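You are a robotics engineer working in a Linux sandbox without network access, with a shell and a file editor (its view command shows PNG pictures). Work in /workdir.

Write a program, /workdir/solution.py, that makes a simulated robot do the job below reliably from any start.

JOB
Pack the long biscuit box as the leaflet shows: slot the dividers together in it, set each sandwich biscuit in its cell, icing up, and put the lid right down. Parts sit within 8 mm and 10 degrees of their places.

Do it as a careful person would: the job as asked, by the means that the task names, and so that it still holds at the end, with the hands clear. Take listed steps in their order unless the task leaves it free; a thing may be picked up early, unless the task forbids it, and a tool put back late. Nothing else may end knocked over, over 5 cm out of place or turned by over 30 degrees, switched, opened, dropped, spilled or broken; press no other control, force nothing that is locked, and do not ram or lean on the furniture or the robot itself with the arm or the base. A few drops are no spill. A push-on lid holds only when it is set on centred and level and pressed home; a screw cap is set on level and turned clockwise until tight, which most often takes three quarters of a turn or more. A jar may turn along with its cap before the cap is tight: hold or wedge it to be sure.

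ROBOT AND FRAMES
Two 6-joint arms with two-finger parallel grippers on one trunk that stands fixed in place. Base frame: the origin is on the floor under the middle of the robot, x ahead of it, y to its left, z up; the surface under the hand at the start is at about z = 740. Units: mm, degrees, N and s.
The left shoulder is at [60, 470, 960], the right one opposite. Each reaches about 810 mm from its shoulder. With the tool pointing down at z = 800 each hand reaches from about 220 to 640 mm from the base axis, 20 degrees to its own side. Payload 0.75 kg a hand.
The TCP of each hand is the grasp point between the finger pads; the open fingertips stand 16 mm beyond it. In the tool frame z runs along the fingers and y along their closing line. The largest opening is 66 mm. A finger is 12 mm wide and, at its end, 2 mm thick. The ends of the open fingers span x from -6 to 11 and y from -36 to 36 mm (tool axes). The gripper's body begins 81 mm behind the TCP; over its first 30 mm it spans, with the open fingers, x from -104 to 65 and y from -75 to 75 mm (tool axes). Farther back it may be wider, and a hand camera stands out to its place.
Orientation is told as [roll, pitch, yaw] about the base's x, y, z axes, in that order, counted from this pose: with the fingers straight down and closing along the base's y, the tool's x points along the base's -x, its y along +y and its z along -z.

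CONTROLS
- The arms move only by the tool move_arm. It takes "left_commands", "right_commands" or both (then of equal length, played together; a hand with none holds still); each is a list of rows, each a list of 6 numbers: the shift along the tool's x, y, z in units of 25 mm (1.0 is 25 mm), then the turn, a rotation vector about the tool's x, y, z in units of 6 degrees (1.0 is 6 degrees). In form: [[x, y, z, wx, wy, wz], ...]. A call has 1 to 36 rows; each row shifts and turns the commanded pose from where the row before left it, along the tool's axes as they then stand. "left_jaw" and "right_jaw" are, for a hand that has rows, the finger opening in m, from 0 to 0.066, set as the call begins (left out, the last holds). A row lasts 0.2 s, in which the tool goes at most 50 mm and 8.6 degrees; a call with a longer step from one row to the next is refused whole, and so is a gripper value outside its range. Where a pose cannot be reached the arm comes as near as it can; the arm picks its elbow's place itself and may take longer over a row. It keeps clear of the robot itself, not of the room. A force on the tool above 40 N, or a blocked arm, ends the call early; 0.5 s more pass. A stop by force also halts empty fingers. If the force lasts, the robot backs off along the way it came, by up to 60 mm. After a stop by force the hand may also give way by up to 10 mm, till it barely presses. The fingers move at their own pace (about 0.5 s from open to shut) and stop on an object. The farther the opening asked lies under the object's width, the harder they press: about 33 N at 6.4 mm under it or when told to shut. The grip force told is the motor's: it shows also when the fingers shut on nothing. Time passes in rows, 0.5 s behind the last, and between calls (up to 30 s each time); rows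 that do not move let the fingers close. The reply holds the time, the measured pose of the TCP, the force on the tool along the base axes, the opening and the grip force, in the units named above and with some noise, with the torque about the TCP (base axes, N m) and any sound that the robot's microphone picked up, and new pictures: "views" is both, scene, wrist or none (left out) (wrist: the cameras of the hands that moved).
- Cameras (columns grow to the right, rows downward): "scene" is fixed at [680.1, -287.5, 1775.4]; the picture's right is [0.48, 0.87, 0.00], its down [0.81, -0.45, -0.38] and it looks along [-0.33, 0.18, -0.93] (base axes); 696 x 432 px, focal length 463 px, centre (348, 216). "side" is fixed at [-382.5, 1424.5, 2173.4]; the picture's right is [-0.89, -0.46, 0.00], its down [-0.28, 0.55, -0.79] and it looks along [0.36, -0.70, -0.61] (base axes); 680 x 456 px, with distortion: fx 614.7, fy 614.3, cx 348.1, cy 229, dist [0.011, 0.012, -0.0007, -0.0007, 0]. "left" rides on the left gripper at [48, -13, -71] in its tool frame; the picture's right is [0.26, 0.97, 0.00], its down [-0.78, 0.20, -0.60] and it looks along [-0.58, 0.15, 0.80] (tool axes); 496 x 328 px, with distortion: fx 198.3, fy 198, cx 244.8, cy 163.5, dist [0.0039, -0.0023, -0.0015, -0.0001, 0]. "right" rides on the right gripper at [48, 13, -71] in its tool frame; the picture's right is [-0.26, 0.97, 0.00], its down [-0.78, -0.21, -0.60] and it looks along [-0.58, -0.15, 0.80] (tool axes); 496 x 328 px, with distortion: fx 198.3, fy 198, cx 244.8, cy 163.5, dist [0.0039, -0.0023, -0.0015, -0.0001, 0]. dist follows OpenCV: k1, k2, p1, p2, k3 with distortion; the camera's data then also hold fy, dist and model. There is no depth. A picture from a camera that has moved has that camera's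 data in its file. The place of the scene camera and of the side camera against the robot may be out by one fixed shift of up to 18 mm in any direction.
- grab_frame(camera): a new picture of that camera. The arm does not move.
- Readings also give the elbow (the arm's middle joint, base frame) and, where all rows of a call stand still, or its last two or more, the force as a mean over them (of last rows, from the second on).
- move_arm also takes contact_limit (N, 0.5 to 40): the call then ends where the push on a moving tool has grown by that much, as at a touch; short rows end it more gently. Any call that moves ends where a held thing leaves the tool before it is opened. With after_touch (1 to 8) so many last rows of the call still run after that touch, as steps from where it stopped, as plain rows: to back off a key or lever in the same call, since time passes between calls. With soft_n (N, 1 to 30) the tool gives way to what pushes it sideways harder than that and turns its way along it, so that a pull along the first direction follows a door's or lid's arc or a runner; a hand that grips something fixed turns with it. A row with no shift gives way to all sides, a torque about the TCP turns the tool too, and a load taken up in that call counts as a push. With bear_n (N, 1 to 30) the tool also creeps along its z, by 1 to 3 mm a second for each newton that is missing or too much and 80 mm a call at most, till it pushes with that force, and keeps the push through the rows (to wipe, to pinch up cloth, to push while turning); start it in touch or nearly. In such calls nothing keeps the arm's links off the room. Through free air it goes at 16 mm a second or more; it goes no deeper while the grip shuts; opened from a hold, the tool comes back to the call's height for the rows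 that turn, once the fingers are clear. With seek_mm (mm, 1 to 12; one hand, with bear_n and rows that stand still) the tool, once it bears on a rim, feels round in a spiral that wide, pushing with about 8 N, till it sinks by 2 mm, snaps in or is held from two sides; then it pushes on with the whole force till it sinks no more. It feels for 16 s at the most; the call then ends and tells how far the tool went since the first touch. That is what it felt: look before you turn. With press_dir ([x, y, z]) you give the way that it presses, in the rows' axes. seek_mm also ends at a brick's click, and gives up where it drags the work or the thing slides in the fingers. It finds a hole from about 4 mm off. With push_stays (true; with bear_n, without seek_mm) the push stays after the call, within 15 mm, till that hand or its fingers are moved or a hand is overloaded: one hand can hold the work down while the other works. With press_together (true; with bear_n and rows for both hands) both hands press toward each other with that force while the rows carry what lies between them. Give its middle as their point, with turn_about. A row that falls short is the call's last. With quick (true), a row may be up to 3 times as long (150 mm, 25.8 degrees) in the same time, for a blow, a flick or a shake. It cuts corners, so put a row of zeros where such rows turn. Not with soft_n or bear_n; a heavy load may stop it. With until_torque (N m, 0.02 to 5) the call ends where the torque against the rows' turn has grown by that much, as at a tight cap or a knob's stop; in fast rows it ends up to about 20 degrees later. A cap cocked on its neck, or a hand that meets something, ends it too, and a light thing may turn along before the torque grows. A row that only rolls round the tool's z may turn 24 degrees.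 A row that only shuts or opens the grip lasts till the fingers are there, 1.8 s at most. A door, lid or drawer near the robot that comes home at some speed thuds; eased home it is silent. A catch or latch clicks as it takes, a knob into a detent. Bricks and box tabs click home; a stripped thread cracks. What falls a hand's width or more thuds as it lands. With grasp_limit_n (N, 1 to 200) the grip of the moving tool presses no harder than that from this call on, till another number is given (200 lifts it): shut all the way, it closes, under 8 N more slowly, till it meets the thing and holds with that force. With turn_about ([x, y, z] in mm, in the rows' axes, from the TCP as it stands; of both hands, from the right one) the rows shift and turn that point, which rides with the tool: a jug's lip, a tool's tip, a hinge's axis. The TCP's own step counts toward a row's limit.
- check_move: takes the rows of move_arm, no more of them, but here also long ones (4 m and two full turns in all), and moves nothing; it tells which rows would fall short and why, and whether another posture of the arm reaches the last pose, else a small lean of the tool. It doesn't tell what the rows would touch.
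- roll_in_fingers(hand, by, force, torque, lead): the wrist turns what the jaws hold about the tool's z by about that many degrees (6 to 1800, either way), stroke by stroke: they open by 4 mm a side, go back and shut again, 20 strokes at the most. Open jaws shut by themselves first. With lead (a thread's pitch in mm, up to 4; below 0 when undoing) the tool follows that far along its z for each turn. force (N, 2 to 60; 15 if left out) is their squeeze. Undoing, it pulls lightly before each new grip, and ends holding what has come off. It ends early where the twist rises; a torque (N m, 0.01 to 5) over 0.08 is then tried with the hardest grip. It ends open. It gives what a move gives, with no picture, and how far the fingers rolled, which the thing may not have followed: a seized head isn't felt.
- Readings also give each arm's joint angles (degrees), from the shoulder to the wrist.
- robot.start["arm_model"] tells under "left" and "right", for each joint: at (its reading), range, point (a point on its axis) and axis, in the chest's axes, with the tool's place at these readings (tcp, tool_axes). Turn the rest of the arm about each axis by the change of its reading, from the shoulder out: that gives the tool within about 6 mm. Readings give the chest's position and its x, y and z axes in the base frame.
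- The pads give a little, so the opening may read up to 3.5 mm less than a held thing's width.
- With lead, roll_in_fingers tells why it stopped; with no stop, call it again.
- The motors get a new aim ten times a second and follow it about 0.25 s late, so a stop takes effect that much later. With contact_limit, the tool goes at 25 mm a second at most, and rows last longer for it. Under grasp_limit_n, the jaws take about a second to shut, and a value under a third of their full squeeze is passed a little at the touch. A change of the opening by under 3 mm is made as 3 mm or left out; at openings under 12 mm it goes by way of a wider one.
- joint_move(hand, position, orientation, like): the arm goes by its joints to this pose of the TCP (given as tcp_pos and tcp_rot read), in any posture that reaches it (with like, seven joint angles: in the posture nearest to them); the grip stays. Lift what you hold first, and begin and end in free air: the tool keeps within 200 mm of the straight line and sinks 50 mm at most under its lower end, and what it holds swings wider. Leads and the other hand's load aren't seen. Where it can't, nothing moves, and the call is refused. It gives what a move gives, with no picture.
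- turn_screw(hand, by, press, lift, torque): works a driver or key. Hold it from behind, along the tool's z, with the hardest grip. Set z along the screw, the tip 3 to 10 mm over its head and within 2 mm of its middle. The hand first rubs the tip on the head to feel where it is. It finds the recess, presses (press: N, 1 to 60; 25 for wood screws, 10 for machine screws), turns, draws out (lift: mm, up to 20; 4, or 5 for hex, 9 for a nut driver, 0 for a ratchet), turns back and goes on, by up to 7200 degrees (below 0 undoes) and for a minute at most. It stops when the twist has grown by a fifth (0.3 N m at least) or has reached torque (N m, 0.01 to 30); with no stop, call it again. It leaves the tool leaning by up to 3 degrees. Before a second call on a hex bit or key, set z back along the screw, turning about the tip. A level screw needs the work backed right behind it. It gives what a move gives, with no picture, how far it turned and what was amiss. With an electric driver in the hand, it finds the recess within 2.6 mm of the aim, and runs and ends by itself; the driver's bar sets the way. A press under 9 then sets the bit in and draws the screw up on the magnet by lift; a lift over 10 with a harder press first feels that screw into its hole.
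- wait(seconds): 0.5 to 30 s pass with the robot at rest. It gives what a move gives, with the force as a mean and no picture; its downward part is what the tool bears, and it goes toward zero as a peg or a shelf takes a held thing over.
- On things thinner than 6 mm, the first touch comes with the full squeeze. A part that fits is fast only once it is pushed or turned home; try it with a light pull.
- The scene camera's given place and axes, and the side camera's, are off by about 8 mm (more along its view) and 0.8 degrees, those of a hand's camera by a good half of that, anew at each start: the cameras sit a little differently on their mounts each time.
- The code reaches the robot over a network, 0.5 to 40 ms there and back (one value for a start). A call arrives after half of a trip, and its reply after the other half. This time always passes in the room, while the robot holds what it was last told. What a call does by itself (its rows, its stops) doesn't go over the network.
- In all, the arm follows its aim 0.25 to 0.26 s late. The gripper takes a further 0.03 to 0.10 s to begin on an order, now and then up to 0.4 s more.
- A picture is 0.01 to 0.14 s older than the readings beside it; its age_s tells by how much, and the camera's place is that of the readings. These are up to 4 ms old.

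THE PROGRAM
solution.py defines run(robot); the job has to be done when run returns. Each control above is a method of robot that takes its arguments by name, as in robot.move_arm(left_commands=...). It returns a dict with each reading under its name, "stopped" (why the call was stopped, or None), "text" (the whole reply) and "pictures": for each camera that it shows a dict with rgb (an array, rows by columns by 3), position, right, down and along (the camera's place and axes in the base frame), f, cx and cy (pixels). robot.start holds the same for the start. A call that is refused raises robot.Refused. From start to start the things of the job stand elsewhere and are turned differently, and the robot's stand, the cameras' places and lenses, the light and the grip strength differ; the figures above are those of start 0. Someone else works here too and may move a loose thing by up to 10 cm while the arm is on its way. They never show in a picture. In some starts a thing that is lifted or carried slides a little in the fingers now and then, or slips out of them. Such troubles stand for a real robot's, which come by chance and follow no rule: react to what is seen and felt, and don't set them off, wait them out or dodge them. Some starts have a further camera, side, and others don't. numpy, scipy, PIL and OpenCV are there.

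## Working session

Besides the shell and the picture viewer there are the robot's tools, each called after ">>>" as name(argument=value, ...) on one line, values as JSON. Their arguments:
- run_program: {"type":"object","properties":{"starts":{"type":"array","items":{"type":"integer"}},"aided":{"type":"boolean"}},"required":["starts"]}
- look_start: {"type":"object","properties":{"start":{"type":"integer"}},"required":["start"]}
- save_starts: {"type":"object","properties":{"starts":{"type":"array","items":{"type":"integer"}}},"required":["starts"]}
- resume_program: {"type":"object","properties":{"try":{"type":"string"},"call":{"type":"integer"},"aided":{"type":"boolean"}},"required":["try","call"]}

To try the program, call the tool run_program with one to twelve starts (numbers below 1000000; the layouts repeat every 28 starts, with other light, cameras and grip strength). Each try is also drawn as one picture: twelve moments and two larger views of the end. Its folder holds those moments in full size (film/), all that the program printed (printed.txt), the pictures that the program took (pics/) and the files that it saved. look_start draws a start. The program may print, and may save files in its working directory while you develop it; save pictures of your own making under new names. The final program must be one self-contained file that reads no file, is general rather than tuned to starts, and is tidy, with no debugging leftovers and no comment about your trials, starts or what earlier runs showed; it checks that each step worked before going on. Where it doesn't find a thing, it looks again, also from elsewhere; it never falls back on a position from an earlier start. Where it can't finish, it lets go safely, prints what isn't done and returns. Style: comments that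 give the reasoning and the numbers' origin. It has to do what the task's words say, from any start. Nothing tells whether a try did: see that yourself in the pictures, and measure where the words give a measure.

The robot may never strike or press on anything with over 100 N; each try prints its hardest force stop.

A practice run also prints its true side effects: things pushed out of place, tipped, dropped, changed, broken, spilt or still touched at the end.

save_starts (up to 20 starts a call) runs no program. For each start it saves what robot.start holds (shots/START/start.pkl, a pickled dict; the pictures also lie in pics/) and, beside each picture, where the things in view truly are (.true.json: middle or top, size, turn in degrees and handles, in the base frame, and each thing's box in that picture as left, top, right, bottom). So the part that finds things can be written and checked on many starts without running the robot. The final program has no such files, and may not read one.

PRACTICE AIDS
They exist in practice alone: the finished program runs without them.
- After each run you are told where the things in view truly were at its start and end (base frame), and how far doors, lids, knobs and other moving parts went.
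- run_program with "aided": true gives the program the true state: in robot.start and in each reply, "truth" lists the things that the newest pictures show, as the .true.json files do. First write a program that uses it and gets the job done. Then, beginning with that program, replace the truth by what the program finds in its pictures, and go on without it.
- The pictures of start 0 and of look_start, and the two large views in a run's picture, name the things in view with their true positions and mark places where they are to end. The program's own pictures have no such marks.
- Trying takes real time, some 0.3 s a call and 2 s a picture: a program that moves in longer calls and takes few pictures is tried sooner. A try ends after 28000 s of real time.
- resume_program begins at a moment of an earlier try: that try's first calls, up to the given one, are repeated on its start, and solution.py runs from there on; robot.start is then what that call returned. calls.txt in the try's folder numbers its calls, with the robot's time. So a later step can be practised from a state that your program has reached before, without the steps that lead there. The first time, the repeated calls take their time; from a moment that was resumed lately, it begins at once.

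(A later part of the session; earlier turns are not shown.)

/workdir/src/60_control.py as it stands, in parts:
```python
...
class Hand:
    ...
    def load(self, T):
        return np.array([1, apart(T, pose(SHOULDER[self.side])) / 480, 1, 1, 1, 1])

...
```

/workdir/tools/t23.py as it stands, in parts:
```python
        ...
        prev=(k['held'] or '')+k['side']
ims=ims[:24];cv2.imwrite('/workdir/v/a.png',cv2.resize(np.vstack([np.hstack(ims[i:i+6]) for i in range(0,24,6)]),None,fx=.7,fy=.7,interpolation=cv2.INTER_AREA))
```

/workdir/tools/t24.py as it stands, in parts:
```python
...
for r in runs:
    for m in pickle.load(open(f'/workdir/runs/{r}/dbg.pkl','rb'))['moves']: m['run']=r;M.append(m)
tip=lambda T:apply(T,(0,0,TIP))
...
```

>>> run_program(starts=[61,73,74,67,70,60,80,77,69,71,58,78])

```text
start 61: the program ran to its end; ended at 510 s after 283 calls; force stops 0; side effects: none; picture: runs/028_start61/film.png
truly, at the start (base frame, mm): long biscuit box middle [469.0, -163.0, 757.0], turned -92.0 degrees; long divider middle [420.0, -496.0, 759.0], turned 111.0 degrees; short divider middle [583.0, -382.0, 759.0], turned 4.0 degrees; short divider middle [586.0, -432.0, 759.0], turned 4.0 degrees; short divider middle [590.0, -482.0, 759.0], turned 4.0 degrees; short divider middle [593.0, -532.0, 759.0], turned 4.0 degrees; heart sandwich biscuit middle [514.0, 57.0, 754.0], turned -86.0 degrees; flower sandwich biscuit middle [438.0, 184.0, 754.0], turned -86.0 degrees; round sandwich biscuit middle [641.0, 133.0, 754.0], turned -86.0 degrees; heart sandwich biscuit middle [504.0, 189.0, 754.0], turned -86.0 degrees; flower sandwich biscuit middle [580.0, 62.0, 754.0], turned -86.0 degrees; flower sandwich biscuit middle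 [443.0, 118.0, 754.0], turned -86.0 degrees; heart sandwich biscuit middle [570.0, 194.0, 754.0], turned -86.0 degrees; round sandwich biscuit middle [646.0, 67.0, 754.0], turned -86.0 degrees; flower sandwich biscuit middle [509.0, 123.0, 754.0], turned -86.0 degrees; heart sandwich biscuit middle [448.0, 52.0, 754.0], turned -86.0 degrees
truly, at the end (base frame, mm): long biscuit box middle [384.0, -129.0, 757.0], turned -90.0 degrees; long divider middle [384.0, -129.0, 757.0], turned -90.0 degrees; short divider middle [384.0, -155.0, 757.0], turned 0.0 degrees; short divider middle [384.0, -207.0, 757.0], turned 0.0 degrees; short divider middle [384.0, -103.0, 757.0], turned 0.0 degrees; short divider middle [384.0, -51.0, 757.0], turned 1.0 degrees; heart sandwich biscuit middle [514.0, 57.0, 754.0], turned -86.0 degrees; flower sandwich biscuit middle [438.0, 184.0, 754.0], turned -86.0 degrees; round sandwich biscuit middle [636.0, 130.0, 754.0], turned -86.0 degrees; heart sandwich biscuit middle [504.0, 189.0, 754.0], turned -86.0 degrees; flower sandwich biscuit middle [580.0, 62.0, 754.0], turned -86.0 degrees; flower sandwich biscuit middle [443.0, 118.0, 754.0], turned -86.0 degrees; heart sandwich biscuit middle [408.0, -28.0, 754.0], turned -90.0 degrees; round sandwich biscuit middle [646.0, 67.0, 754.0], turned -86.0 degrees; flower sandwich biscuit middle [410.0, -79.0, 754.0], turned -90.0 degrees; heart sandwich biscuit middle [448.0, 52.0, 754.0], turned -86.0 degrees
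Trouble: the box isn't where it was.
Trouble: the round biscuit doesn't show in the fingers.
Trouble: the round biscuit doesn't show in the fingers.
Trouble: the round biscuit doesn't show in the fingers.
Trouble: the round biscuit doesn't show in the fingers.
Trouble: the round biscuit doesn't show in the fingers.
Trouble: the round biscuit doesn't show in the fingers.
Not done. Still to be packed: round biscuit, heart, flower, flower, heart, round biscuit, flower, heart, lid.

start 73: the program ran to its end; ended at 800 s after 450 calls; force stops 0; side effects: none; picture: runs/028_start73/film.png
truly, at the start (base frame, mm): long biscuit box middle [430.0, 6.0, 757.0], turned -93.0 degrees; long divider middle [359.0, -345.0, 759.0], turned -105.0 degrees; short divider middle [520.0, -248.0, 759.0], turned -8.0 degrees; short divider middle [513.0, -298.0, 759.0], turned -8.0 degrees; short divider middle [506.0, -347.0, 759.0], turned -8.0 degrees; short divider middle [500.0, -397.0, 759.0], turned -8.0 degrees; heart sandwich biscuit middle [440.0, 224.0, 754.0], turned -97.0 degrees; flower sandwich biscuit middle [389.0, 362.0, 754.0], turned -97.0 degrees; round sandwich biscuit middle [578.0, 274.0, 754.0], turned -97.0 degrees; heart sandwich biscuit middle [455.0, 355.0, 754.0], turned -97.0 degrees; flower sandwich biscuit middle [505.0, 216.0, 754.0], turned -97.0 degrees; flower sandwich biscuit middle [382.0, 297.0, 754.0], turned -97.0 degrees; heart sandwich biscuit middle [520.0, 347.0, 754.0], turned -97.0 degrees; round sandwich biscuit middle [571.0, 208.0, 754.0], turned -97.0 degrees; flower sandwich biscuit middle [447.0, 289.0, 754.0], turned -97.0 degrees; heart sandwich biscuit middle [374.0, 231.0, 754.0], turned -97.0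 degrees
truly, at the end (base frame, mm): long biscuit box middle [412.0, -14.0, 757.0], turned -91.0 degrees; long divider middle [412.0, -14.0, 757.0], turned -91.0 degrees; short divider middle [411.0, -92.0, 757.0], turned -1.0 degrees; short divider middle [412.0, -40.0, 757.0], turned -6.0 degrees; short divider middle [414.0, 64.0, 757.0], turned 0.0 degrees; short divider middle [413.0, 12.0, 757.0], turned -1.0 degrees; heart sandwich biscuit middle [383.0, -115.0, 754.0], turned -89.0 degrees; flower sandwich biscuit middle [439.0, 38.0, 754.0], turned -92.0 degrees; round sandwich biscuit middle [438.0, -14.0, 754.0], turned -91.0 degrees; heart sandwich biscuit middle [439.0, 90.0, 754.0], turned -93.0 degrees; flower sandwich biscuit middle [386.0, -65.0, 754.0], turned -91.0 degrees; flower sandwich biscuit middle [388.0, 91.0, 754.0], turned -91.0 degrees; heart sandwich biscuit middle [434.0, -66.0, 754.0], turned -88.0 degrees; round sandwich biscuit middle [386.0, -11.0, 754.0], turned -91.0 degrees; flower sandwich biscuit middle [436.0, -119.0, 754.0], turned -92.0 degrees; heart sandwich biscuit middle [387.0, 39.0, 754.0], turned -90.0 degrees
The box is packed and its lid is down.

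start 74: the program ran to its end; ended at 800 s after 451 calls; force stops 0; side effects: none; picture: runs/028_start74/film.png
truly, at the start (base frame, mm): long biscuit box middle [438.0, -24.0, 757.0], turned -91.0 degrees; long divider middle [365.0, -400.0, 759.0], turned -107.0 degrees; short divider middle [541.0, -317.0, 759.0], turned -6.0 degrees; short divider middle [535.0, -367.0, 759.0], turned -6.0 degrees; short divider middle [530.0, -417.0, 759.0], turned -6.0 degrees; short divider middle [524.0, -466.0, 759.0], turned -6.0 degrees; heart sandwich biscuit middle [441.0, 181.0, 754.0], turned -92.0 degrees; flower sandwich biscuit middle [381.0, 315.0, 754.0], turned -92.0 degrees; round sandwich biscuit middle [576.0, 242.0, 754.0], turned -92.0 degrees; heart sandwich biscuit middle [446.0, 313.0, 754.0], turned -92.0 degrees; flower sandwich biscuit middle [507.0, 178.0, 754.0], turned -92.0 degrees; flower sandwich biscuit middle [378.0, 249.0, 754.0], turned -92.0 degrees; heart sandwich biscuit middle [512.0, 310.0, 754.0], turned -92.0 degrees; round sandwich biscuit middle [573.0, 176.0, 754.0], turned -92.0 degrees; flower sandwich biscuit middle [444.0, 247.0, 754.0], turned -92.0 degrees; heart sandwich biscuit middle [375.0, 184.0, 754.0], turned -92.0 degrees
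truly, at the end (base frame, mm): long biscuit box middle [435.0, -23.0, 757.0], turned -91.0 degrees; long divider middle [436.0, -22.0, 757.0], turned -90.0 degrees; short divider middle [435.0, -100.0, 757.0], turned -2.0 degrees; short divider middle [436.0, 56.0, 757.0], turned -2.0 degrees; short divider middle [436.0, 4.0, 757.0], turned -1.0 degrees; short divider middle [435.0, -48.0, 757.0], turned -1.0 degrees; heart sandwich biscuit middle [403.0, -126.0, 754.0], turned -92.0 degrees; flower sandwich biscuit middle [463.0, 28.0, 754.0], turned -91.0 degrees; round sandwich biscuit middle [462.0, -24.0, 754.0], turned -91.0 degrees; heart sandwich biscuit middle [460.0, 81.0, 754.0], turned -92.0 degrees; flower sandwich biscuit middle [406.0, -73.0, 754.0], turned -90.0 degrees; flower sandwich biscuit middle [409.0, 80.0, 754.0], turned -91.0 degrees; heart sandwich biscuit middle [460.0, -79.0, 754.0], turned -88.0 degrees; round sandwich biscuit middle [409.0, -24.0, 754.0], turned -91.0 degrees; flower sandwich biscuit middle [459.0, -122.0, 754.0], turned -88.0 degrees; heart sandwich biscuit middle [408.0, 30.0, 754.0], turned -92.0 degrees
The box is packed and its lid is down.

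start 67: the program ran to its end; ended at 1140 s after 616 calls; force stops 0; side effects: none; picture: runs/028_start67/film.png
truly, at the start (base frame, mm): long biscuit box middle [492.0, -148.0, 757.0], turned -87.0 degrees; long divider middle [432.0, -457.0, 759.0], turned -102.0 degrees; short divider middle [575.0, -411.0, 759.0], turned -12.0 degrees; short divider middle [564.0, -459.0, 759.0], turned -12.0 degrees; short divider middle [554.0, -508.0, 759.0], turned -12.0 degrees; short divider middle [544.0, -557.0, 759.0], turned -12.0 degrees; heart sandwich biscuit middle [488.0, 83.0, 754.0], turned -101.0 degrees; flower sandwich biscuit middle [449.0, 226.0, 754.0], turned -101.0 degrees; round sandwich biscuit middle [630.0, 122.0, 754.0], turned -101.0 degrees; heart sandwich biscuit middle [514.0, 213.0, 754.0], turned -101.0 degrees; flower sandwich biscuit middle [552.0, 70.0, 754.0], turned -101.0 degrees; flower sandwich biscuit middle [436.0, 161.0, 754.0], turned -101.0 degrees; heart sandwich biscuit middle [578.0, 200.0, 754.0], turned -101.0 degrees; round sandwich biscuit middle [617.0, 57.0, 754.0], turned -101.0 degrees; flower sandwich biscuit middle [501.0, 148.0, 754.0], turned -101.0 degrees; heart sandwich biscuit middle [423.0, 96.0, 754.0], turned -101.0 degrees
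truly, at the end (base frame, mm): long biscuit box middle [492.0, -150.0, 757.0], turned -86.0 degrees; long divider middle [492.0, -149.0, 757.0], turned -86.0 degrees; short divider middle [494.0, -175.0, 757.0], turned 4.0 degrees; short divider middle [498.0, -227.0, 757.0], turned 5.0 degrees; short divider middle [487.0, -72.0, 757.0], turned 4.0 degrees; short divider middle [491.0, -124.0, 757.0], turned 3.0 degrees; heart sandwich biscuit middle [462.0, -96.0, 754.0], turned -85.0 degrees; flower sandwich biscuit middle [516.0, -95.0, 754.0], turned -85.0 degrees; round sandwich biscuit middle [518.0, -147.0, 754.0], turned -85.0 degrees; heart sandwich biscuit middle [521.0, -199.0, 754.0], turned -86.0 degrees; flower sandwich biscuit middle [469.0, -203.0, 754.0], turned -85.0 degrees; flower sandwich biscuit middle [460.0, -47.0, 754.0], turned -85.0 degrees; heart sandwich biscuit middle [512.0, -38.0, 754.0], turned -88.0 degrees; round sandwich biscuit middle [467.0, -146.0, 754.0], turned -88.0 degrees; flower sandwich biscuit middle [526.0, -249.0, 754.0], turned -85.0 degrees; heart sandwich biscuit middle [473.0, -252.0, 754.0], turned -85.0 degrees
The box is packed and its lid is down.

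start 70: the program ran to its end; ended at 532 s after 301 calls; force stops 0; side effects: none; picture: runs/028_start70/film.png
truly, at the start (base frame, mm): long biscuit box middle [374.0, 8.0, 757.0], turned -84.0 degrees; long divider middle [343.0, -357.0, 759.0], turned -83.0 degrees; short divider middle [464.0, -267.0, 759.0], turned 7.0 degrees; short divider middle [469.0, -317.0, 759.0], turned 7.0 degrees; short divider middle [475.0, -366.0, 759.0], turned 7.0 degrees; short divider middle [481.0, -416.0, 759.0], turned 7.0 degrees; heart sandwich biscuit middle [374.0, 214.0, 754.0], turned -93.0 degrees; flower sandwich biscuit middle [315.0, 349.0, 754.0], turned -93.0 degrees; round sandwich biscuit middle [510.0, 273.0, 754.0], turned -93.0 degrees; heart sandwich biscuit middle [381.0, 346.0, 754.0], turned -93.0 degrees; flower sandwich biscuit middle [440.0, 210.0, 754.0], turned -93.0 degrees; flower sandwich biscuit middle [312.0, 283.0, 754.0], turned -93.0 degrees; heart sandwich biscuit middle [447.0, 342.0, 754.0], turned -93.0 degrees; round sandwich biscuit middle [506.0, 207.0, 754.0], turned -93.0 degrees; flower sandwich biscuit middle [378.0, 280.0, 754.0], turned -93.0 degrees; heart sandwich biscuit middle [309.0, 217.0, 754.0], turned -93.0 degrees
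truly, at the end (base frame, mm): long biscuit box middle [376.0, 10.0, 757.0], turned -83.0 degrees; long divider middle [376.0, 10.0, 757.0], turned -83.0 degrees; short divider middle [385.0, -68.0, 757.0], turned 6.0 degrees; short divider middle [373.0, 36.0, 757.0], turned 7.0 degrees; short divider middle [367.0, 87.0, 757.0], turned 7.0 degrees; short divider middle [379.0, -16.0, 757.0], turned 7.0 degrees; heart sandwich biscuit middle [374.0, 214.0, 754.0], turned -93.0 degrees; flower sandwich biscuit middle [396.0, 64.0, 754.0], turned -84.0 degrees; round sandwich biscuit middle [401.0, 12.0, 754.0], turned -83.0 degrees; heart sandwich biscuit middle [390.0, 116.0, 754.0], turned -84.0 degrees; flower sandwich biscuit middle [440.0, 210.0, 754.0], turned -93.0 degrees; flower sandwich biscuit middle [312.0, 283.0, 754.0], turned -93.0 degrees; heart sandwich biscuit middle [450.0, 338.0, 754.0], turned -96.0 degrees; round sandwich biscuit middle [506.0, 207.0, 754.0], turned -93.0 degrees; flower sandwich biscuit middle [378.0, 280.0, 754.0], turned -93.0 degrees; heart sandwich biscuit middle [309.0, 217.0, 754.0], turned -93.0 degrees
Trouble: the long divider has been moved.
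Trouble: the flower has slipped out of the fingers.
Trouble: the heart doesn't show in the fingers.
Trouble: the heart doesn't show in the fingers.
Trouble: the heart doesn't show in the fingers.
Trouble: the heart doesn't show in the fingers.
Trouble: the heart doesn't show in the fingers.
Trouble: the heart doesn't show in the fingers.
Not done. Still to be packed: heart, flower, flower, heart, round biscuit, flower, heart, lid.

start 60: the program ran to its end; ended at 885 s after 497 calls; force stops 0; side effects: none; picture: runs/028_start60/film.png
truly, at the start (base frame, mm): long biscuit box middle [445.0, -66.0, 757.0], turned -96.0 degrees; long divider middle [424.0, -367.0, 759.0], turned -90.0 degrees; short divider middle [554.0, -293.0, 759.0], turned 0.0 degrees; short divider middle [554.0, -343.0, 759.0], turned 0.0 degrees; short divider middle [553.0, -393.0, 759.0], turned 0.0 degrees; short divider middle [553.0, -443.0, 759.0], turned 0.0 degrees; heart sandwich biscuit middle [457.0, 153.0, 754.0], turned -94.0 degrees; flower sandwich biscuit middle [400.0, 288.0, 754.0], turned -94.0 degrees; round sandwich biscuit middle [593.0, 210.0, 754.0], turned -94.0 degrees; heart sandwich biscuit middle [466.0, 284.0, 754.0], turned -94.0 degrees; flower sandwich biscuit middle [523.0, 148.0, 754.0], turned -94.0 degrees; flower sandwich biscuit middle [396.0, 223.0, 754.0], turned -94.0 degrees; heart sandwich biscuit middle [531.0, 280.0, 754.0], turned -94.0 degrees; round sandwich biscuit middle [589.0, 144.0, 754.0], turned -94.0 degrees; flower sandwich biscuit middle [461.0, 218.0, 754.0], turned -94.0 degrees; heart sandwich biscuit middle [391.0, 157.0, 754.0], turned -94.0 degrees
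truly, at the end (base frame, mm): long biscuit box middle [449.0, -57.0, 757.0], turned -95.0 degrees; long divider middle [449.0, -57.0, 757.0], turned -95.0 degrees; short divider middle [442.0, -135.0, 757.0], turned -6.0 degrees; short divider middle [457.0, 20.0, 757.0], turned -5.0 degrees; short divider middle [447.0, -83.0, 757.0], turned -6.0 degrees; short divider middle [452.0, -31.0, 757.0], turned -5.0 degrees; heart sandwich biscuit middle [427.0, -6.0, 754.0], turned -94.0 degrees; flower sandwich biscuit middle [465.0, -165.0, 754.0], turned -95.0 degrees; round sandwich biscuit middle [475.0, -60.0, 754.0], turned -124.0 degrees; heart sandwich biscuit middle [483.0, 43.0, 754.0], turned -94.0 degrees; flower sandwich biscuit middle [478.0, -8.0, 754.0], turned -95.0 degrees; flower sandwich biscuit middle [433.0, 46.0, 754.0], turned -96.0 degrees; heart sandwich biscuit middle [472.0, -113.0, 754.0], turned -96.0 degrees; round sandwich biscuit middle [425.0, -58.0, 754.0], turned -124.0 degrees; flower sandwich biscuit middle [420.0, -105.0, 754.0], turned -94.0 degrees; heart sandwich biscuit middle [412.0, -159.0, 754.0], turned -95.0 degrees
The box is packed and its lid is down.

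start 80: the program ran to its end; ended at 834 s after 471 calls; force stops 0; side effects: none; picture: runs/028_start80/film.png
truly, at the start (base frame, mm): long biscuit box middle [428.0, -60.0, 757.0], turned -79.0 degrees; long divider middle [377.0, -368.0, 759.0], turned -96.0 degrees; short divider middle [515.0, -308.0, 759.0], turned -6.0 degrees; short divider middle [509.0, -357.0, 759.0], turned -6.0 degrees; short divider middle [504.0, -407.0, 759.0], turned -6.0 degrees; short divider middle [498.0, -457.0, 759.0], turned -6.0 degrees; heart sandwich biscuit middle [468.0, 159.0, 754.0], turned -89.0 degrees; flower sandwich biscuit middle [400.0, 290.0, 754.0], turned -89.0 degrees; round sandwich biscuit middle [599.0, 227.0, 754.0], turned -89.0 degrees; heart sandwich biscuit middle [466.0, 291.0, 754.0], turned -89.0 degrees; flower sandwich biscuit middle [534.0, 160.0, 754.0], turned -89.0 degrees; flower sandwich biscuit middle [401.0, 224.0, 754.0], turned -89.0 degrees; heart sandwich biscuit middle [532.0, 292.0, 754.0], turned -89.0 degrees; round sandwich biscuit middle [600.0, 161.0, 754.0], turned -89.0 degrees; flower sandwich biscuit middle [467.0, 225.0, 754.0], turned -89.0 degrees; heart sandwich biscuit middle [402.0, 158.0, 754.0], turned -89.0 degrees
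truly, at the end (base frame, mm): long biscuit box middle [432.0, -57.0, 757.0], turned -79.0 degrees; long divider middle [433.0, -56.0, 757.0], turned -79.0 degrees; short divider middle [448.0, -133.0, 757.0], turned 10.0 degrees; short divider middle [418.0, 20.0, 757.0], turned 9.0 degrees; short divider middle [438.0, -82.0, 757.0], turned 10.0 degrees; short divider middle [428.0, -31.0, 757.0], turned 11.0 degrees; heart sandwich biscuit middle [397.0, -12.0, 754.0], turned -79.0 degrees; flower sandwich biscuit middle [448.0, -1.0, 754.0], turned -79.0 degrees; round sandwich biscuit middle [457.0, -51.0, 754.0], turned -77.0 degrees; heart sandwich biscuit middle [467.0, -105.0, 754.0], turned -79.0 degrees; flower sandwich biscuit middle [415.0, -113.0, 754.0], turned -78.0 degrees; flower sandwich biscuit middle [386.0, 42.0, 754.0], turned -80.0 degrees; heart sandwich biscuit middle [437.0, 49.0, 754.0], turned -79.0 degrees; round sandwich biscuit middle [406.0, -62.0, 754.0], turned -79.0 degrees; flower sandwich biscuit middle [475.0, -155.0, 754.0], turned -79.0 degrees; heart sandwich biscuit middle [426.0, -164.0, 754.0], turned -77.0 degrees
Trouble: the heart isn't where it was.
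The box is packed and its lid is down.

start 77: the program ran to its end; ended at 912 s after 518 calls; force stops 0; side effects: none; picture: runs/028_start77/film.png
truly, at the start (base frame, mm): long biscuit box middle [440.0, -85.0, 757.0], turned -89.0 degrees; long divider middle [418.0, -381.0, 759.0], turned -91.0 degrees; short divider middle [550.0, -309.0, 759.0], turned -1.0 degrees; short divider middle [549.0, -359.0, 759.0], turned -1.0 degrees; short divider middle [548.0, -409.0, 759.0], turned -1.0 degrees; short divider middle [546.0, -459.0, 759.0], turned -1.0 degrees; heart sandwich biscuit middle [445.0, 165.0, 754.0], turned -81.0 degrees; flower sandwich biscuit middle [359.0, 285.0, 754.0], turned -81.0 degrees; round sandwich biscuit middle [565.0, 250.0, 754.0], turned -81.0 degrees; heart sandwich biscuit middle [425.0, 295.0, 754.0], turned -81.0 degrees; flower sandwich biscuit middle [510.0, 174.0, 754.0], turned -81.0 degrees; flower sandwich biscuit middle [369.0, 220.0, 754.0], turned -81.0 degrees; heart sandwich biscuit middle [490.0, 305.0, 754.0], turned -81.0 degrees; round sandwich biscuit middle [575.0, 184.0, 754.0], turned -81.0 degrees; flower sandwich biscuit middle [435.0, 230.0, 754.0], turned -81.0 degrees; heart sandwich biscuit middle [379.0, 155.0, 754.0], turned -81.0 degrees
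truly, at the end (base frame, mm): long biscuit box middle [440.0, -78.0, 757.0], turned -87.0 degrees; long divider middle [440.0, -77.0, 757.0], turned -87.0 degrees; short divider middle [444.0, -155.0, 757.0], turned 1.0 degrees; short divider middle [442.0, -103.0, 757.0], turned 2.0 degrees; short divider middle [439.0, -51.0, 757.0], turned 3.0 degrees; short divider middle [436.0, 1.0, 757.0], turned 3.0 degrees; heart sandwich biscuit middle [410.0, -29.0, 754.0], turned -86.0 degrees; flower sandwich biscuit middle [470.0, -180.0, 754.0], turned -87.0 degrees; round sandwich biscuit middle [415.0, -78.0, 754.0], turned -116.0 degrees; heart sandwich biscuit middle [467.0, -129.0, 754.0], turned -88.0 degrees; flower sandwich biscuit middle [418.0, -129.0, 754.0], turned -86.0 degrees; flower sandwich biscuit middle [410.0, 25.0, 754.0], turned -88.0 degrees; heart sandwich biscuit middle [462.0, 26.0, 754.0], turned -86.0 degrees; round sandwich biscuit middle [469.0, -74.0, 754.0], turned -116.0 degrees; flower sandwich biscuit middle [463.0, -23.0, 754.0], turned -87.0 degrees; heart sandwich biscuit middle [418.0, -182.0, 754.0], turned -86.0 degrees
Trouble: the heart doesn't show in the fingers.
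Trouble: the heart doesn't show in the fingers.
Trouble: the heart doesn't show in the fingers.
Trouble: the heart isn't where it was.
Trouble: the left arm can't reach [326. -14. 756.].
Trouble: the left arm can't reach [ 425. -185.  804.].
Trouble: the fingers don't get down to the lid.
The box is packed and its lid is down.

start 69: the program ran to its end; ended at 744 s after 415 calls; force stops 0; side effects: none; picture: runs/028_start69/film.png
truly, at the start (base frame, mm): long biscuit box middle [371.0, -177.0, 757.0], turned -80.0 degrees; long divider middle [368.0, -480.0, 759.0], turned -98.0 degrees; short divider middle [507.0, -423.0, 759.0], turned -8.0 degrees; short divider middle [500.0, -473.0, 759.0], turned -8.0 degrees; short divider middle [493.0, -522.0, 759.0], turned -8.0 degrees; short divider middle [487.0, -572.0, 759.0], turned -8.0 degrees; heart sandwich biscuit middle [415.0, 63.0, 754.0], turned -78.0 degrees; flower sandwich biscuit middle [323.0, 178.0, 754.0], turned -78.0 degrees; round sandwich biscuit middle [530.0, 155.0, 754.0], turned -78.0 degrees; heart sandwich biscuit middle [387.0, 192.0, 754.0], turned -78.0 degrees; flower sandwich biscuit middle [480.0, 76.0, 754.0], turned -78.0 degrees; flower sandwich biscuit middle [337.0, 113.0, 754.0], turned -78.0 degrees; heart sandwich biscuit middle [452.0, 206.0, 754.0], turned -78.0 degrees; round sandwich biscuit middle [544.0, 90.0, 754.0], turned -78.0 degrees; flower sandwich biscuit middle [401.0, 127.0, 754.0], turned -78.0 degrees; heart sandwich biscuit middle [351.0, 49.0, 754.0], turned -78.0 degrees
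truly, at the end (base frame, mm): long biscuit box middle [403.0, -123.0, 757.0], turned -82.0 degrees; long divider middle [404.0, -122.0, 757.0], turned -81.0 degrees; short divider middle [415.0, -199.0, 757.0], turned 8.0 degrees; short divider middle [407.0, -148.0, 757.0], turned 8.0 degrees; short divider middle [392.0, -45.0, 757.0], turned 0.0 degrees; short divider middle [400.0, -96.0, 757.0], turned 9.0 degrees; heart sandwich biscuit middle [437.0, -168.0, 754.0], turned -82.0 degrees; flower sandwich biscuit middle [323.0, 178.0, 754.0], turned -78.0 degrees; round sandwich biscuit middle [428.0, -118.0, 754.0], turned -81.0 degrees; heart sandwich biscuit middle [387.0, 192.0, 754.0], turned -78.0 degrees; flower sandwich biscuit middle [364.0, -24.0, 754.0], turned -82.0 degrees; flower sandwich biscuit middle [421.0, -66.0, 754.0], turned -81.0 degrees; heart sandwich biscuit middle [364.0, -64.0, 754.0], turned -100.0 degrees; round sandwich biscuit middle [544.0, 90.0, 754.0], turned -78.0 degrees; flower sandwich biscuit middle [443.0, -223.0, 754.0], turned -81.0 degrees; heart sandwich biscuit middle [415.0, -14.0, 754.0], turned -83.0 degrees
Trouble: the box isn't where it was.
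Trouble: the box isn't where it was.
Trouble: the heart doesn't show in its place.
Trouble: the fingers don't get down to the heart.
Trouble: the fingers don't get down to the heart.
Trouble: the fingers don't get down to the heart.
Trouble: the fingers don't get down to the heart.
Trouble: the fingers don't get down to the heart.
Not done. Still to be packed: heart, round biscuit, flower, heart, lid.

start 71: the program ran to its end; ended at 833 s after 459 calls; force stops 0; side effects: none; picture: runs/028_start71/film.png
truly, at the start (base frame, mm): long biscuit box middle [360.0, -172.0, 757.0], turned -83.0 degrees; long divider middle [347.0, -476.0, 759.0], turned -87.0 degrees; short divider middle [472.0, -394.0, 759.0], turned 3.0 degrees; short divider middle [475.0, -444.0, 759.0], turned 3.0 degrees; short divider middle [478.0, -494.0, 759.0], turned 3.0 degrees; short divider middle [481.0, -544.0, 759.0], turned 3.0 degrees; heart sandwich biscuit middle [366.0, 69.0, 754.0], turned -95.0 degrees; flower sandwich biscuit middle [311.0, 206.0, 754.0], turned -95.0 degrees; round sandwich biscuit middle [503.0, 124.0, 754.0], turned -95.0 degrees; heart sandwich biscuit middle [377.0, 201.0, 754.0], turned -95.0 degrees; flower sandwich biscuit middle [431.0, 64.0, 754.0], turned -95.0 degrees; flower sandwich biscuit middle [305.0, 140.0, 754.0], turned -95.0 degrees; heart sandwich biscuit middle [442.0, 195.0, 754.0], turned -95.0 degrees; round sandwich biscuit middle [497.0, 58.0, 754.0], turned -95.0 degrees; flower sandwich biscuit middle [371.0, 135.0, 754.0], turned -95.0 degrees; heart sandwich biscuit middle [300.0, 75.0, 754.0], turned -95.0 degrees
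truly, at the end (base frame, mm): long biscuit box middle [364.0, -167.0, 757.0], turned -83.0 degrees; long divider middle [364.0, -167.0, 757.0], turned 97.0 degrees; short divider middle [373.0, -244.0, 757.0], turned 7.0 degrees; short divider middle [367.0, -193.0, 757.0], turned 4.0 degrees; short divider middle [360.0, -141.0, 757.0], turned 5.0 degrees; short divider middle [355.0, -89.0, 757.0], turned 5.0 degrees; heart sandwich biscuit middle [394.0, -214.0, 754.0], turned -85.0 degrees; flower sandwich biscuit middle [325.0, -67.0, 754.0], turned -84.0 degrees; round sandwich biscuit middle [388.0, -166.0, 754.0], turned -82.0 degrees; heart sandwich biscuit middle [352.0, -273.0, 754.0], turned -83.0 degrees; flower sandwich biscuit middle [385.0, -113.0, 754.0], turned -82.0 degrees; flower sandwich biscuit middle [403.0, -263.0, 754.0], turned -83.0 degrees; heart sandwich biscuit middle [333.0, -119.0, 754.0], turned -82.0 degrees; round sandwich biscuit middle [338.0, -170.0, 754.0], turned -82.0 degrees; flower sandwich biscuit middle [343.0, -222.0, 754.0], turned -83.0 degrees; heart sandwich biscuit middle [378.0, -60.0, 754.0], turned -84.0 degrees
The box is packed and its lid is down.

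start 58: the program ran to its end; ended at 802 s after 449 calls; force stops 0; side effects: none; picture: runs/028_start58/film.png
truly, at the start (base frame, mm): long biscuit box middle [365.0, -78.0, 757.0], turned -106.0 degrees; long divider middle [337.0, -412.0, 759.0], turned -78.0 degrees; short divider middle [449.0, -313.0, 759.0], turned 12.0 degrees; short divider middle [459.0, -362.0, 759.0], turned 12.0 degrees; short divider middle [469.0, -411.0, 759.0], turned 12.0 degrees; short divider middle [479.0, -460.0, 759.0], turned 12.0 degrees; heart sandwich biscuit middle [383.0, 164.0, 754.0], turned -91.0 degrees; flower sandwich biscuit middle [321.0, 297.0, 754.0], turned -91.0 degrees; round sandwich biscuit middle [517.0, 226.0, 754.0], turned -91.0 degrees; heart sandwich biscuit middle [387.0, 296.0, 754.0], turned -91.0 degrees; flower sandwich biscuit middle [449.0, 162.0, 754.0], turned -91.0 degrees; flower sandwich biscuit middle [319.0, 231.0, 754.0], turned -91.0 degrees; heart sandwich biscuit middle [453.0, 294.0, 754.0], turned -91.0 degrees; round sandwich biscuit middle [515.0, 160.0, 754.0], turned -91.0 degrees; flower sandwich biscuit middle [385.0, 230.0, 754.0], turned -91.0 degrees; heart sandwich biscuit middle [317.0, 165.0, 754.0], turned -91.0 degrees
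truly, at the end (base frame, mm): long biscuit box middle [363.0, -73.0, 757.0], turned -106.0 degrees; long divider middle [364.0, -73.0, 757.0], turned -106.0 degrees; short divider middle [357.0, -98.0, 757.0], turned -17.0 degrees; short divider middle [342.0, -147.0, 757.0], turned -16.0 degrees; short divider middle [371.0, -48.0, 757.0], turned -16.0 degrees; short divider middle [385.0, 2.0, 757.0], turned -19.0 degrees; heart sandwich biscuit middle [307.0, -166.0, 754.0], turned -104.0 degrees; flower sandwich biscuit middle [357.0, -182.0, 754.0], turned -106.0 degrees; round sandwich biscuit middle [389.0, -78.0, 754.0], turned -106.0 degrees; heart sandwich biscuit middle [415.0, 21.0, 754.0], turned -104.0 degrees; flower sandwich biscuit middle [324.0, -117.0, 754.0], turned -107.0 degrees; flower sandwich biscuit middle [366.0, 33.0, 754.0], turned -107.0 degrees; heart sandwich biscuit middle [372.0, -131.0, 754.0], turned -107.0 degrees; round sandwich biscuit middle [338.0, -64.0, 754.0], turned -107.0 degrees; flower sandwich biscuit middle [403.0, -30.0, 754.0], turned -107.0 degrees; heart sandwich biscuit middle [351.0, -16.0, 754.0], turned -106.0 degrees
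Trouble: the lid has been moved.
The box is packed and its lid is down.

start 78: the program ran to its end; ended at 890 s after 488 calls; force stops 0; side effects: none; picture: runs/028_start78/film.png
truly, at the start (base frame, mm): long biscuit box middle [360.0, -50.0, 757.0], turned -93.0 degrees; long divider middle [368.0, -363.0, 759.0], turned -88.0 degrees; short divider middle [495.0, -283.0, 759.0], turned 2.0 degrees; short divider middle [497.0, -333.0, 759.0], turned 2.0 degrees; short divider middle [499.0, -383.0, 759.0], turned 2.0 degrees; short divider middle [501.0, -433.0, 759.0], turned 2.0 degrees; heart sandwich biscuit middle [398.0, 181.0, 754.0], turned -91.0 degrees; flower sandwich biscuit middle [335.0, 314.0, 754.0], turned -91.0 degrees; round sandwich biscuit middle [531.0, 243.0, 754.0], turned -91.0 degrees; heart sandwich biscuit middle [401.0, 313.0, 754.0], turned -91.0 degrees; flower sandwich biscuit middle [464.0, 179.0, 754.0], turned -91.0 degrees; flower sandwich biscuit middle [333.0, 248.0, 754.0], turned -91.0 degrees; heart sandwich biscuit middle [467.0, 311.0, 754.0], turned -91.0 degrees; round sandwich biscuit middle [530.0, 177.0, 754.0], turned -91.0 degrees; flower sandwich biscuit middle [399.0, 247.0, 754.0], turned -91.0 degrees; heart sandwich biscuit middle [332.0, 182.0, 754.0], turned -91.0 degrees
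truly, at the end (base frame, mm): long biscuit box middle [363.0, -40.0, 757.0], turned -92.0 degrees; long divider middle [363.0, -39.0, 757.0], turned -92.0 degrees; short divider middle [360.0, -117.0, 757.0], turned -2.0 degrees; short divider middle [362.0, -66.0, 757.0], turned -4.0 degrees; short divider middle [364.0, -14.0, 757.0], turned -2.0 degrees; short divider middle [366.0, 39.0, 757.0], turned -3.0 degrees; heart sandwich biscuit middle [340.0, 12.0, 754.0], turned -92.0 degrees; flower sandwich biscuit middle [385.0, -144.0, 754.0], turned -92.0 degrees; round sandwich biscuit middle [388.0, -44.0, 754.0], turned -93.0 degrees; heart sandwich biscuit middle [391.0, 64.0, 754.0], turned -94.0 degrees; flower sandwich biscuit middle [339.0, -91.0, 754.0], turned -92.0 degrees; flower sandwich biscuit middle [391.0, 10.0, 754.0], turned -92.0 degrees; heart sandwich biscuit middle [388.0, -95.0, 754.0], turned -89.0 degrees; round sandwich biscuit middle [337.0, -39.0, 754.0], turned -92.0 degrees; flower sandwich biscuit middle [343.0, 64.0, 754.0], turned -92.0 degrees; heart sandwich biscuit middle [332.0, -142.0, 754.0], turned -90.0 degrees
Trouble: the short divider isn't where it was.
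Trouble: the lid isn't where it was.
Trouble: the fingers don't get down to the lid.
Trouble: the lid doesn't show in the fingers.
Trouble: the lid doesn't show in the fingers.
Trouble: the fingers don't get down to the lid.
Trouble: the fingers don't get down to the lid.
Not done. Still to be packed: lid.
```

```bash
cd /workdir && for s in 61 70 77; do echo "== $s"; grep -n -m2 -B14 "TROUBLE the .* doesn't show in the fingers" runs/028_start$s/log.txt | cut -c1-125 | head -n 15; done
```

```text
== 61
406-look 54 left t=398.0 open 65.9 [647.2 132.4 789.5] yaw -40.21 tilt -0.07 -34.66
407-   fit 140 locate round biscuit m67 s0.93 pic 54 
408-      -> round biscuit [643.9 131.0 744.0] yaw 4.09 tilt 0.00 0.00 off [-0.47 -0.29  0.22  1.05 -0.71  3.28]
409-      mv l by [ -1.08  -4.02 -15.73] err [ 0.9   2.16 -0.3 ] str 556 sag [-0.02 -1.11 -0.68 -0.04 -0.13  0.16]
410-      mv l by [-0.9  -2.16  0.3 ] err [1.5  0.17 0.85] str 556 sag [-0.04 -1.11 -0.66 -0.01 -0.04  0.04]
411-      mv l by [-1.5  -0.17 -0.85] err [-0.24  0.44 -1.39] str 556 sag [-0.05 -1.17 -0.59  0.01 -0.14 -0.05]
412-      mv l by [  0.24  -0.44 -14.61] err [-1.16  1.02 -2.12] str 557 sag [-0.05 -1.17 -0.59  0.01 -0.14 -0.05]
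413-      mv l by [ 1.16 -1.02  2.12] err [ 0.65 -0.3   1.03] str 557 sag [-0.06 -1.16 -0.59  0.09 -0.1  -0.2 ]
414-shut left 31.4 5.0 [647.7 128.6 757.0] yaw -41.23 tilt 0.33 -35.12
415-      mv l by [ 0.   0.  45.7] err [-0.56 -0.31  1.93] str 557 sag [-0.06 -1.16 -0.59  0.09 -0.1  -0.2 ]
416-      mv l by [-229.62 -259.13   -2.58] err [ 0.17  2.53 -1.88] str 579 sag [-0.09 -1.08 -0.82  0.04 -0.04 -0.02]
417-look 55 left t=418.1 open 31.4 [417.2 -128.2 799.9] yaw -44.03 tilt -0.19 -34.59
418-   fit 141 <genexpr> round biscuit m0 s0.00 pic 55 [0. 0. 0. 0. 0. 0.]
419-   fit 142 <genexpr> round biscuit m0 s0.00 pic 55 [  0.17 -10.38   3.19   2.63  11.82 -16.51]
420:TROUBLE the round biscuit doesn't show in the fingers
== 70
447-look 57 left t=432.0 open 65.5 [449.1 345.5 788.1] yaw -48.51 tilt 0.25 -14.31
448-   fit 149 locate heart m64 s0.89 pic 57 
449-      -> heart [444.3 342.7 743.9] yaw -6.38 tilt 0.00 0.00 off [-0.47 -0.15 -0.11  2.36  1.73 -3.05]
450-      mv l by [ -1.62  -1.03 -16.24] err [ 1.91 -1.07  0.51] str 366 sag [-0.02 -1.66 -0.46  0.07  0.5  -0.09]
451-      mv l by [-1.91  1.07 -0.51] err [-0.96  0.38 -1.09] str 366 sag [-0.01 -1.72 -0.43 -0.03  0.41 -0.02]
452-      mv l by [ 0.96 -0.38  1.09] err [ 0.98 -0.41  0.21] str 366 sag [-0.01 -1.73 -0.4   0.    0.45 -0.18]
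453-      mv l by [-0.98  0.41 -0.21] err [ 0.53 -0.    0.41] str 366 sag [-0.01 -1.73 -0.34 -0.05  0.39 -0.06]
454-      mv l by [ -0.53   0.   -16.41] err [-0.29  0.21 -1.23] str 365 sag [-0.01 -1.73 -0.34 -0.05  0.39 -0.06]
455-shut left 30.0 3.8 [449.0 343.8 755.8] yaw -50.90 tilt 0.11 -14.05
456-      mv l by [ 0.    0.   45.72] err [-0.69  1.1  -0.39] str 369 sag [-0.01 -1.73 -0.34 -0.05  0.39 -0.06]
457-      mv l by [ -37.91 -378.38   -0.11] err [1.28 3.32 1.28] str 566 sag [-0.09 -1.61 -0.51 -0.06  0.36 -0.01]
458-look 58 left t=452.7 open 30.0 [411.0 -29.9 800.6] yaw -36.84 tilt 0.16 -13.53
459-   fit 150 <genexpr> heart m25 s0.45 pic 58 [-0.58  0.46 -0.33 -0.05 -1.13  0.16]
460-   fit 151 <genexpr> heart m24 s0.39 pic 58 [ 0.58  1.4  -3.7   4.95 -0.49  8.22]
461:TROUBLE the heart doesn't show in the fingers
== 77
295-   fit 89 locate round biscuit m68 s0.94 pic 36 
296-      -> round biscuit [573.5 174.2 744.0] yaw 12.81 tilt 0.00 0.00 off [-0.01 -0.56  0.07 -2.81 -1.7  -2.53]
297-      mv l by [  83.15   88.43 -144.49] err [ 0.66 -0.9   3.27] str 418 sag [ 0.04 -1.11 -0.41  0.09 -0.27 -0.01]
298-look 37 left t=296.8 open 65.9 [493.6 293.9 793.6] yaw -37.49 tilt -0.18 -14.23
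299-   fit 90 locate heart m69 s0.96 pic 37 
300-      -> heart [494.9 296.7 744.0] yaw 7.92 tilt 0.00 0.00 off [-0.01 -0.6   0.09 -2.93 -1.27 -2.39]
301-      mv l by [  6.64   4.26 -19.02] err [ 0.16 -0.58  1.2 ] str 420 sag [ 0.07 -1.05 -0.44  0.06 -0.23 -0.03]
302-      mv l by [ -0.16   0.58 -17.2 ] err [-0.45 -0.19 -0.56] str 420 sag [ 0.07 -1.05 -0.44  0.06 -0.23 -0.03]
303-shut left 30.1 3.4 [500.3 298.9 756.3] yaw -36.25 tilt 0.06 -14.36
304-      mv l by [ 0.    0.   45.19] err [-0.33 -0.36 -0.38] str 423 sag [ 0.07 -1.05 -0.44  0.06 -0.23 -0.03]
305-      mv l by [ -26.89 -278.11    0.07] err [-0.44  2.61 -3.51] str 560 sag [ 0.05 -1.1  -0.52 -0.01 -0.25  0.11]
306-look 38 left t=310.6 open 30.1 [473.1 21.2 799.7] yaw -42.28 tilt -0.14 -13.90
307-   fit 91 <genexpr> heart m31 s0.49 pic 38 [-0.49  0.46 -0.36  0.8  -0.44  0.41]
308-   fit 92 <genexpr> heart m24 s0.39 pic 38 [ -0.9    1.02  -7.8   -2.47 -14.87  -0.34]
309:TROUBLE the heart doesn't show in the fingers
```

```bash
cd /workdir && cat > tools/multi.py <<'E'
import sys,pickle,cv2,numpy as np
# multi.py cols scale run:item ... ; item = fit number or pN; suffix z crops the middle and zooms
cols=int(sys.argv[1]);sc=float(sys.argv[2]);ims=[];C={}
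for arg in sys.argv[3:]:
    r,a=arg.split(':');z=a.endswith('z');a=a.rstrip('z')
    D=C.setdefault(r,pickle.load(open(f'/workdir/runs/{r}/dbg.pkl','rb')))
    if a[0]=='p':
        im=cv2.imdecode(D['looks'][int(a[1:])-1]['picture']['rgb'],1)[::-1,::-1,::-1];im=cv2.resize((255*(im/255)**.8).astype(np.uint8),(744,492),interpolation=cv2.INTER_CUBIC)
    else: im=cv2.imdecode(D['ims'][int(a)],1)
    if z: im=cv2.resize(im[170:416,186:558],(744,492),interpolation=cv2.INTER_CUBIC)
    cv2.putText(im,r[-3:]+' '+a,(4,486),0,.6,(0,255,255),2)
    ims.append(cv2.resize(im,None,fx=sc,fy=sc,interpolation=cv2.INTER_AREA))
while len(ims)%cols: ims.append(ims[0]*0)
cv2.imwrite('/workdir/v/a.png',np.vstack([np.hstack(ims[i:i+cols]) for i in range(0,len(ims),cols)]))
E
python3 tools/multi.py 3 0.7 028_start61:p55 028_start70:150z 028_start77:91z 028_start61:p54 028_start70:p58z 028_start77:p38z && echo ok
```

```text
ok
```

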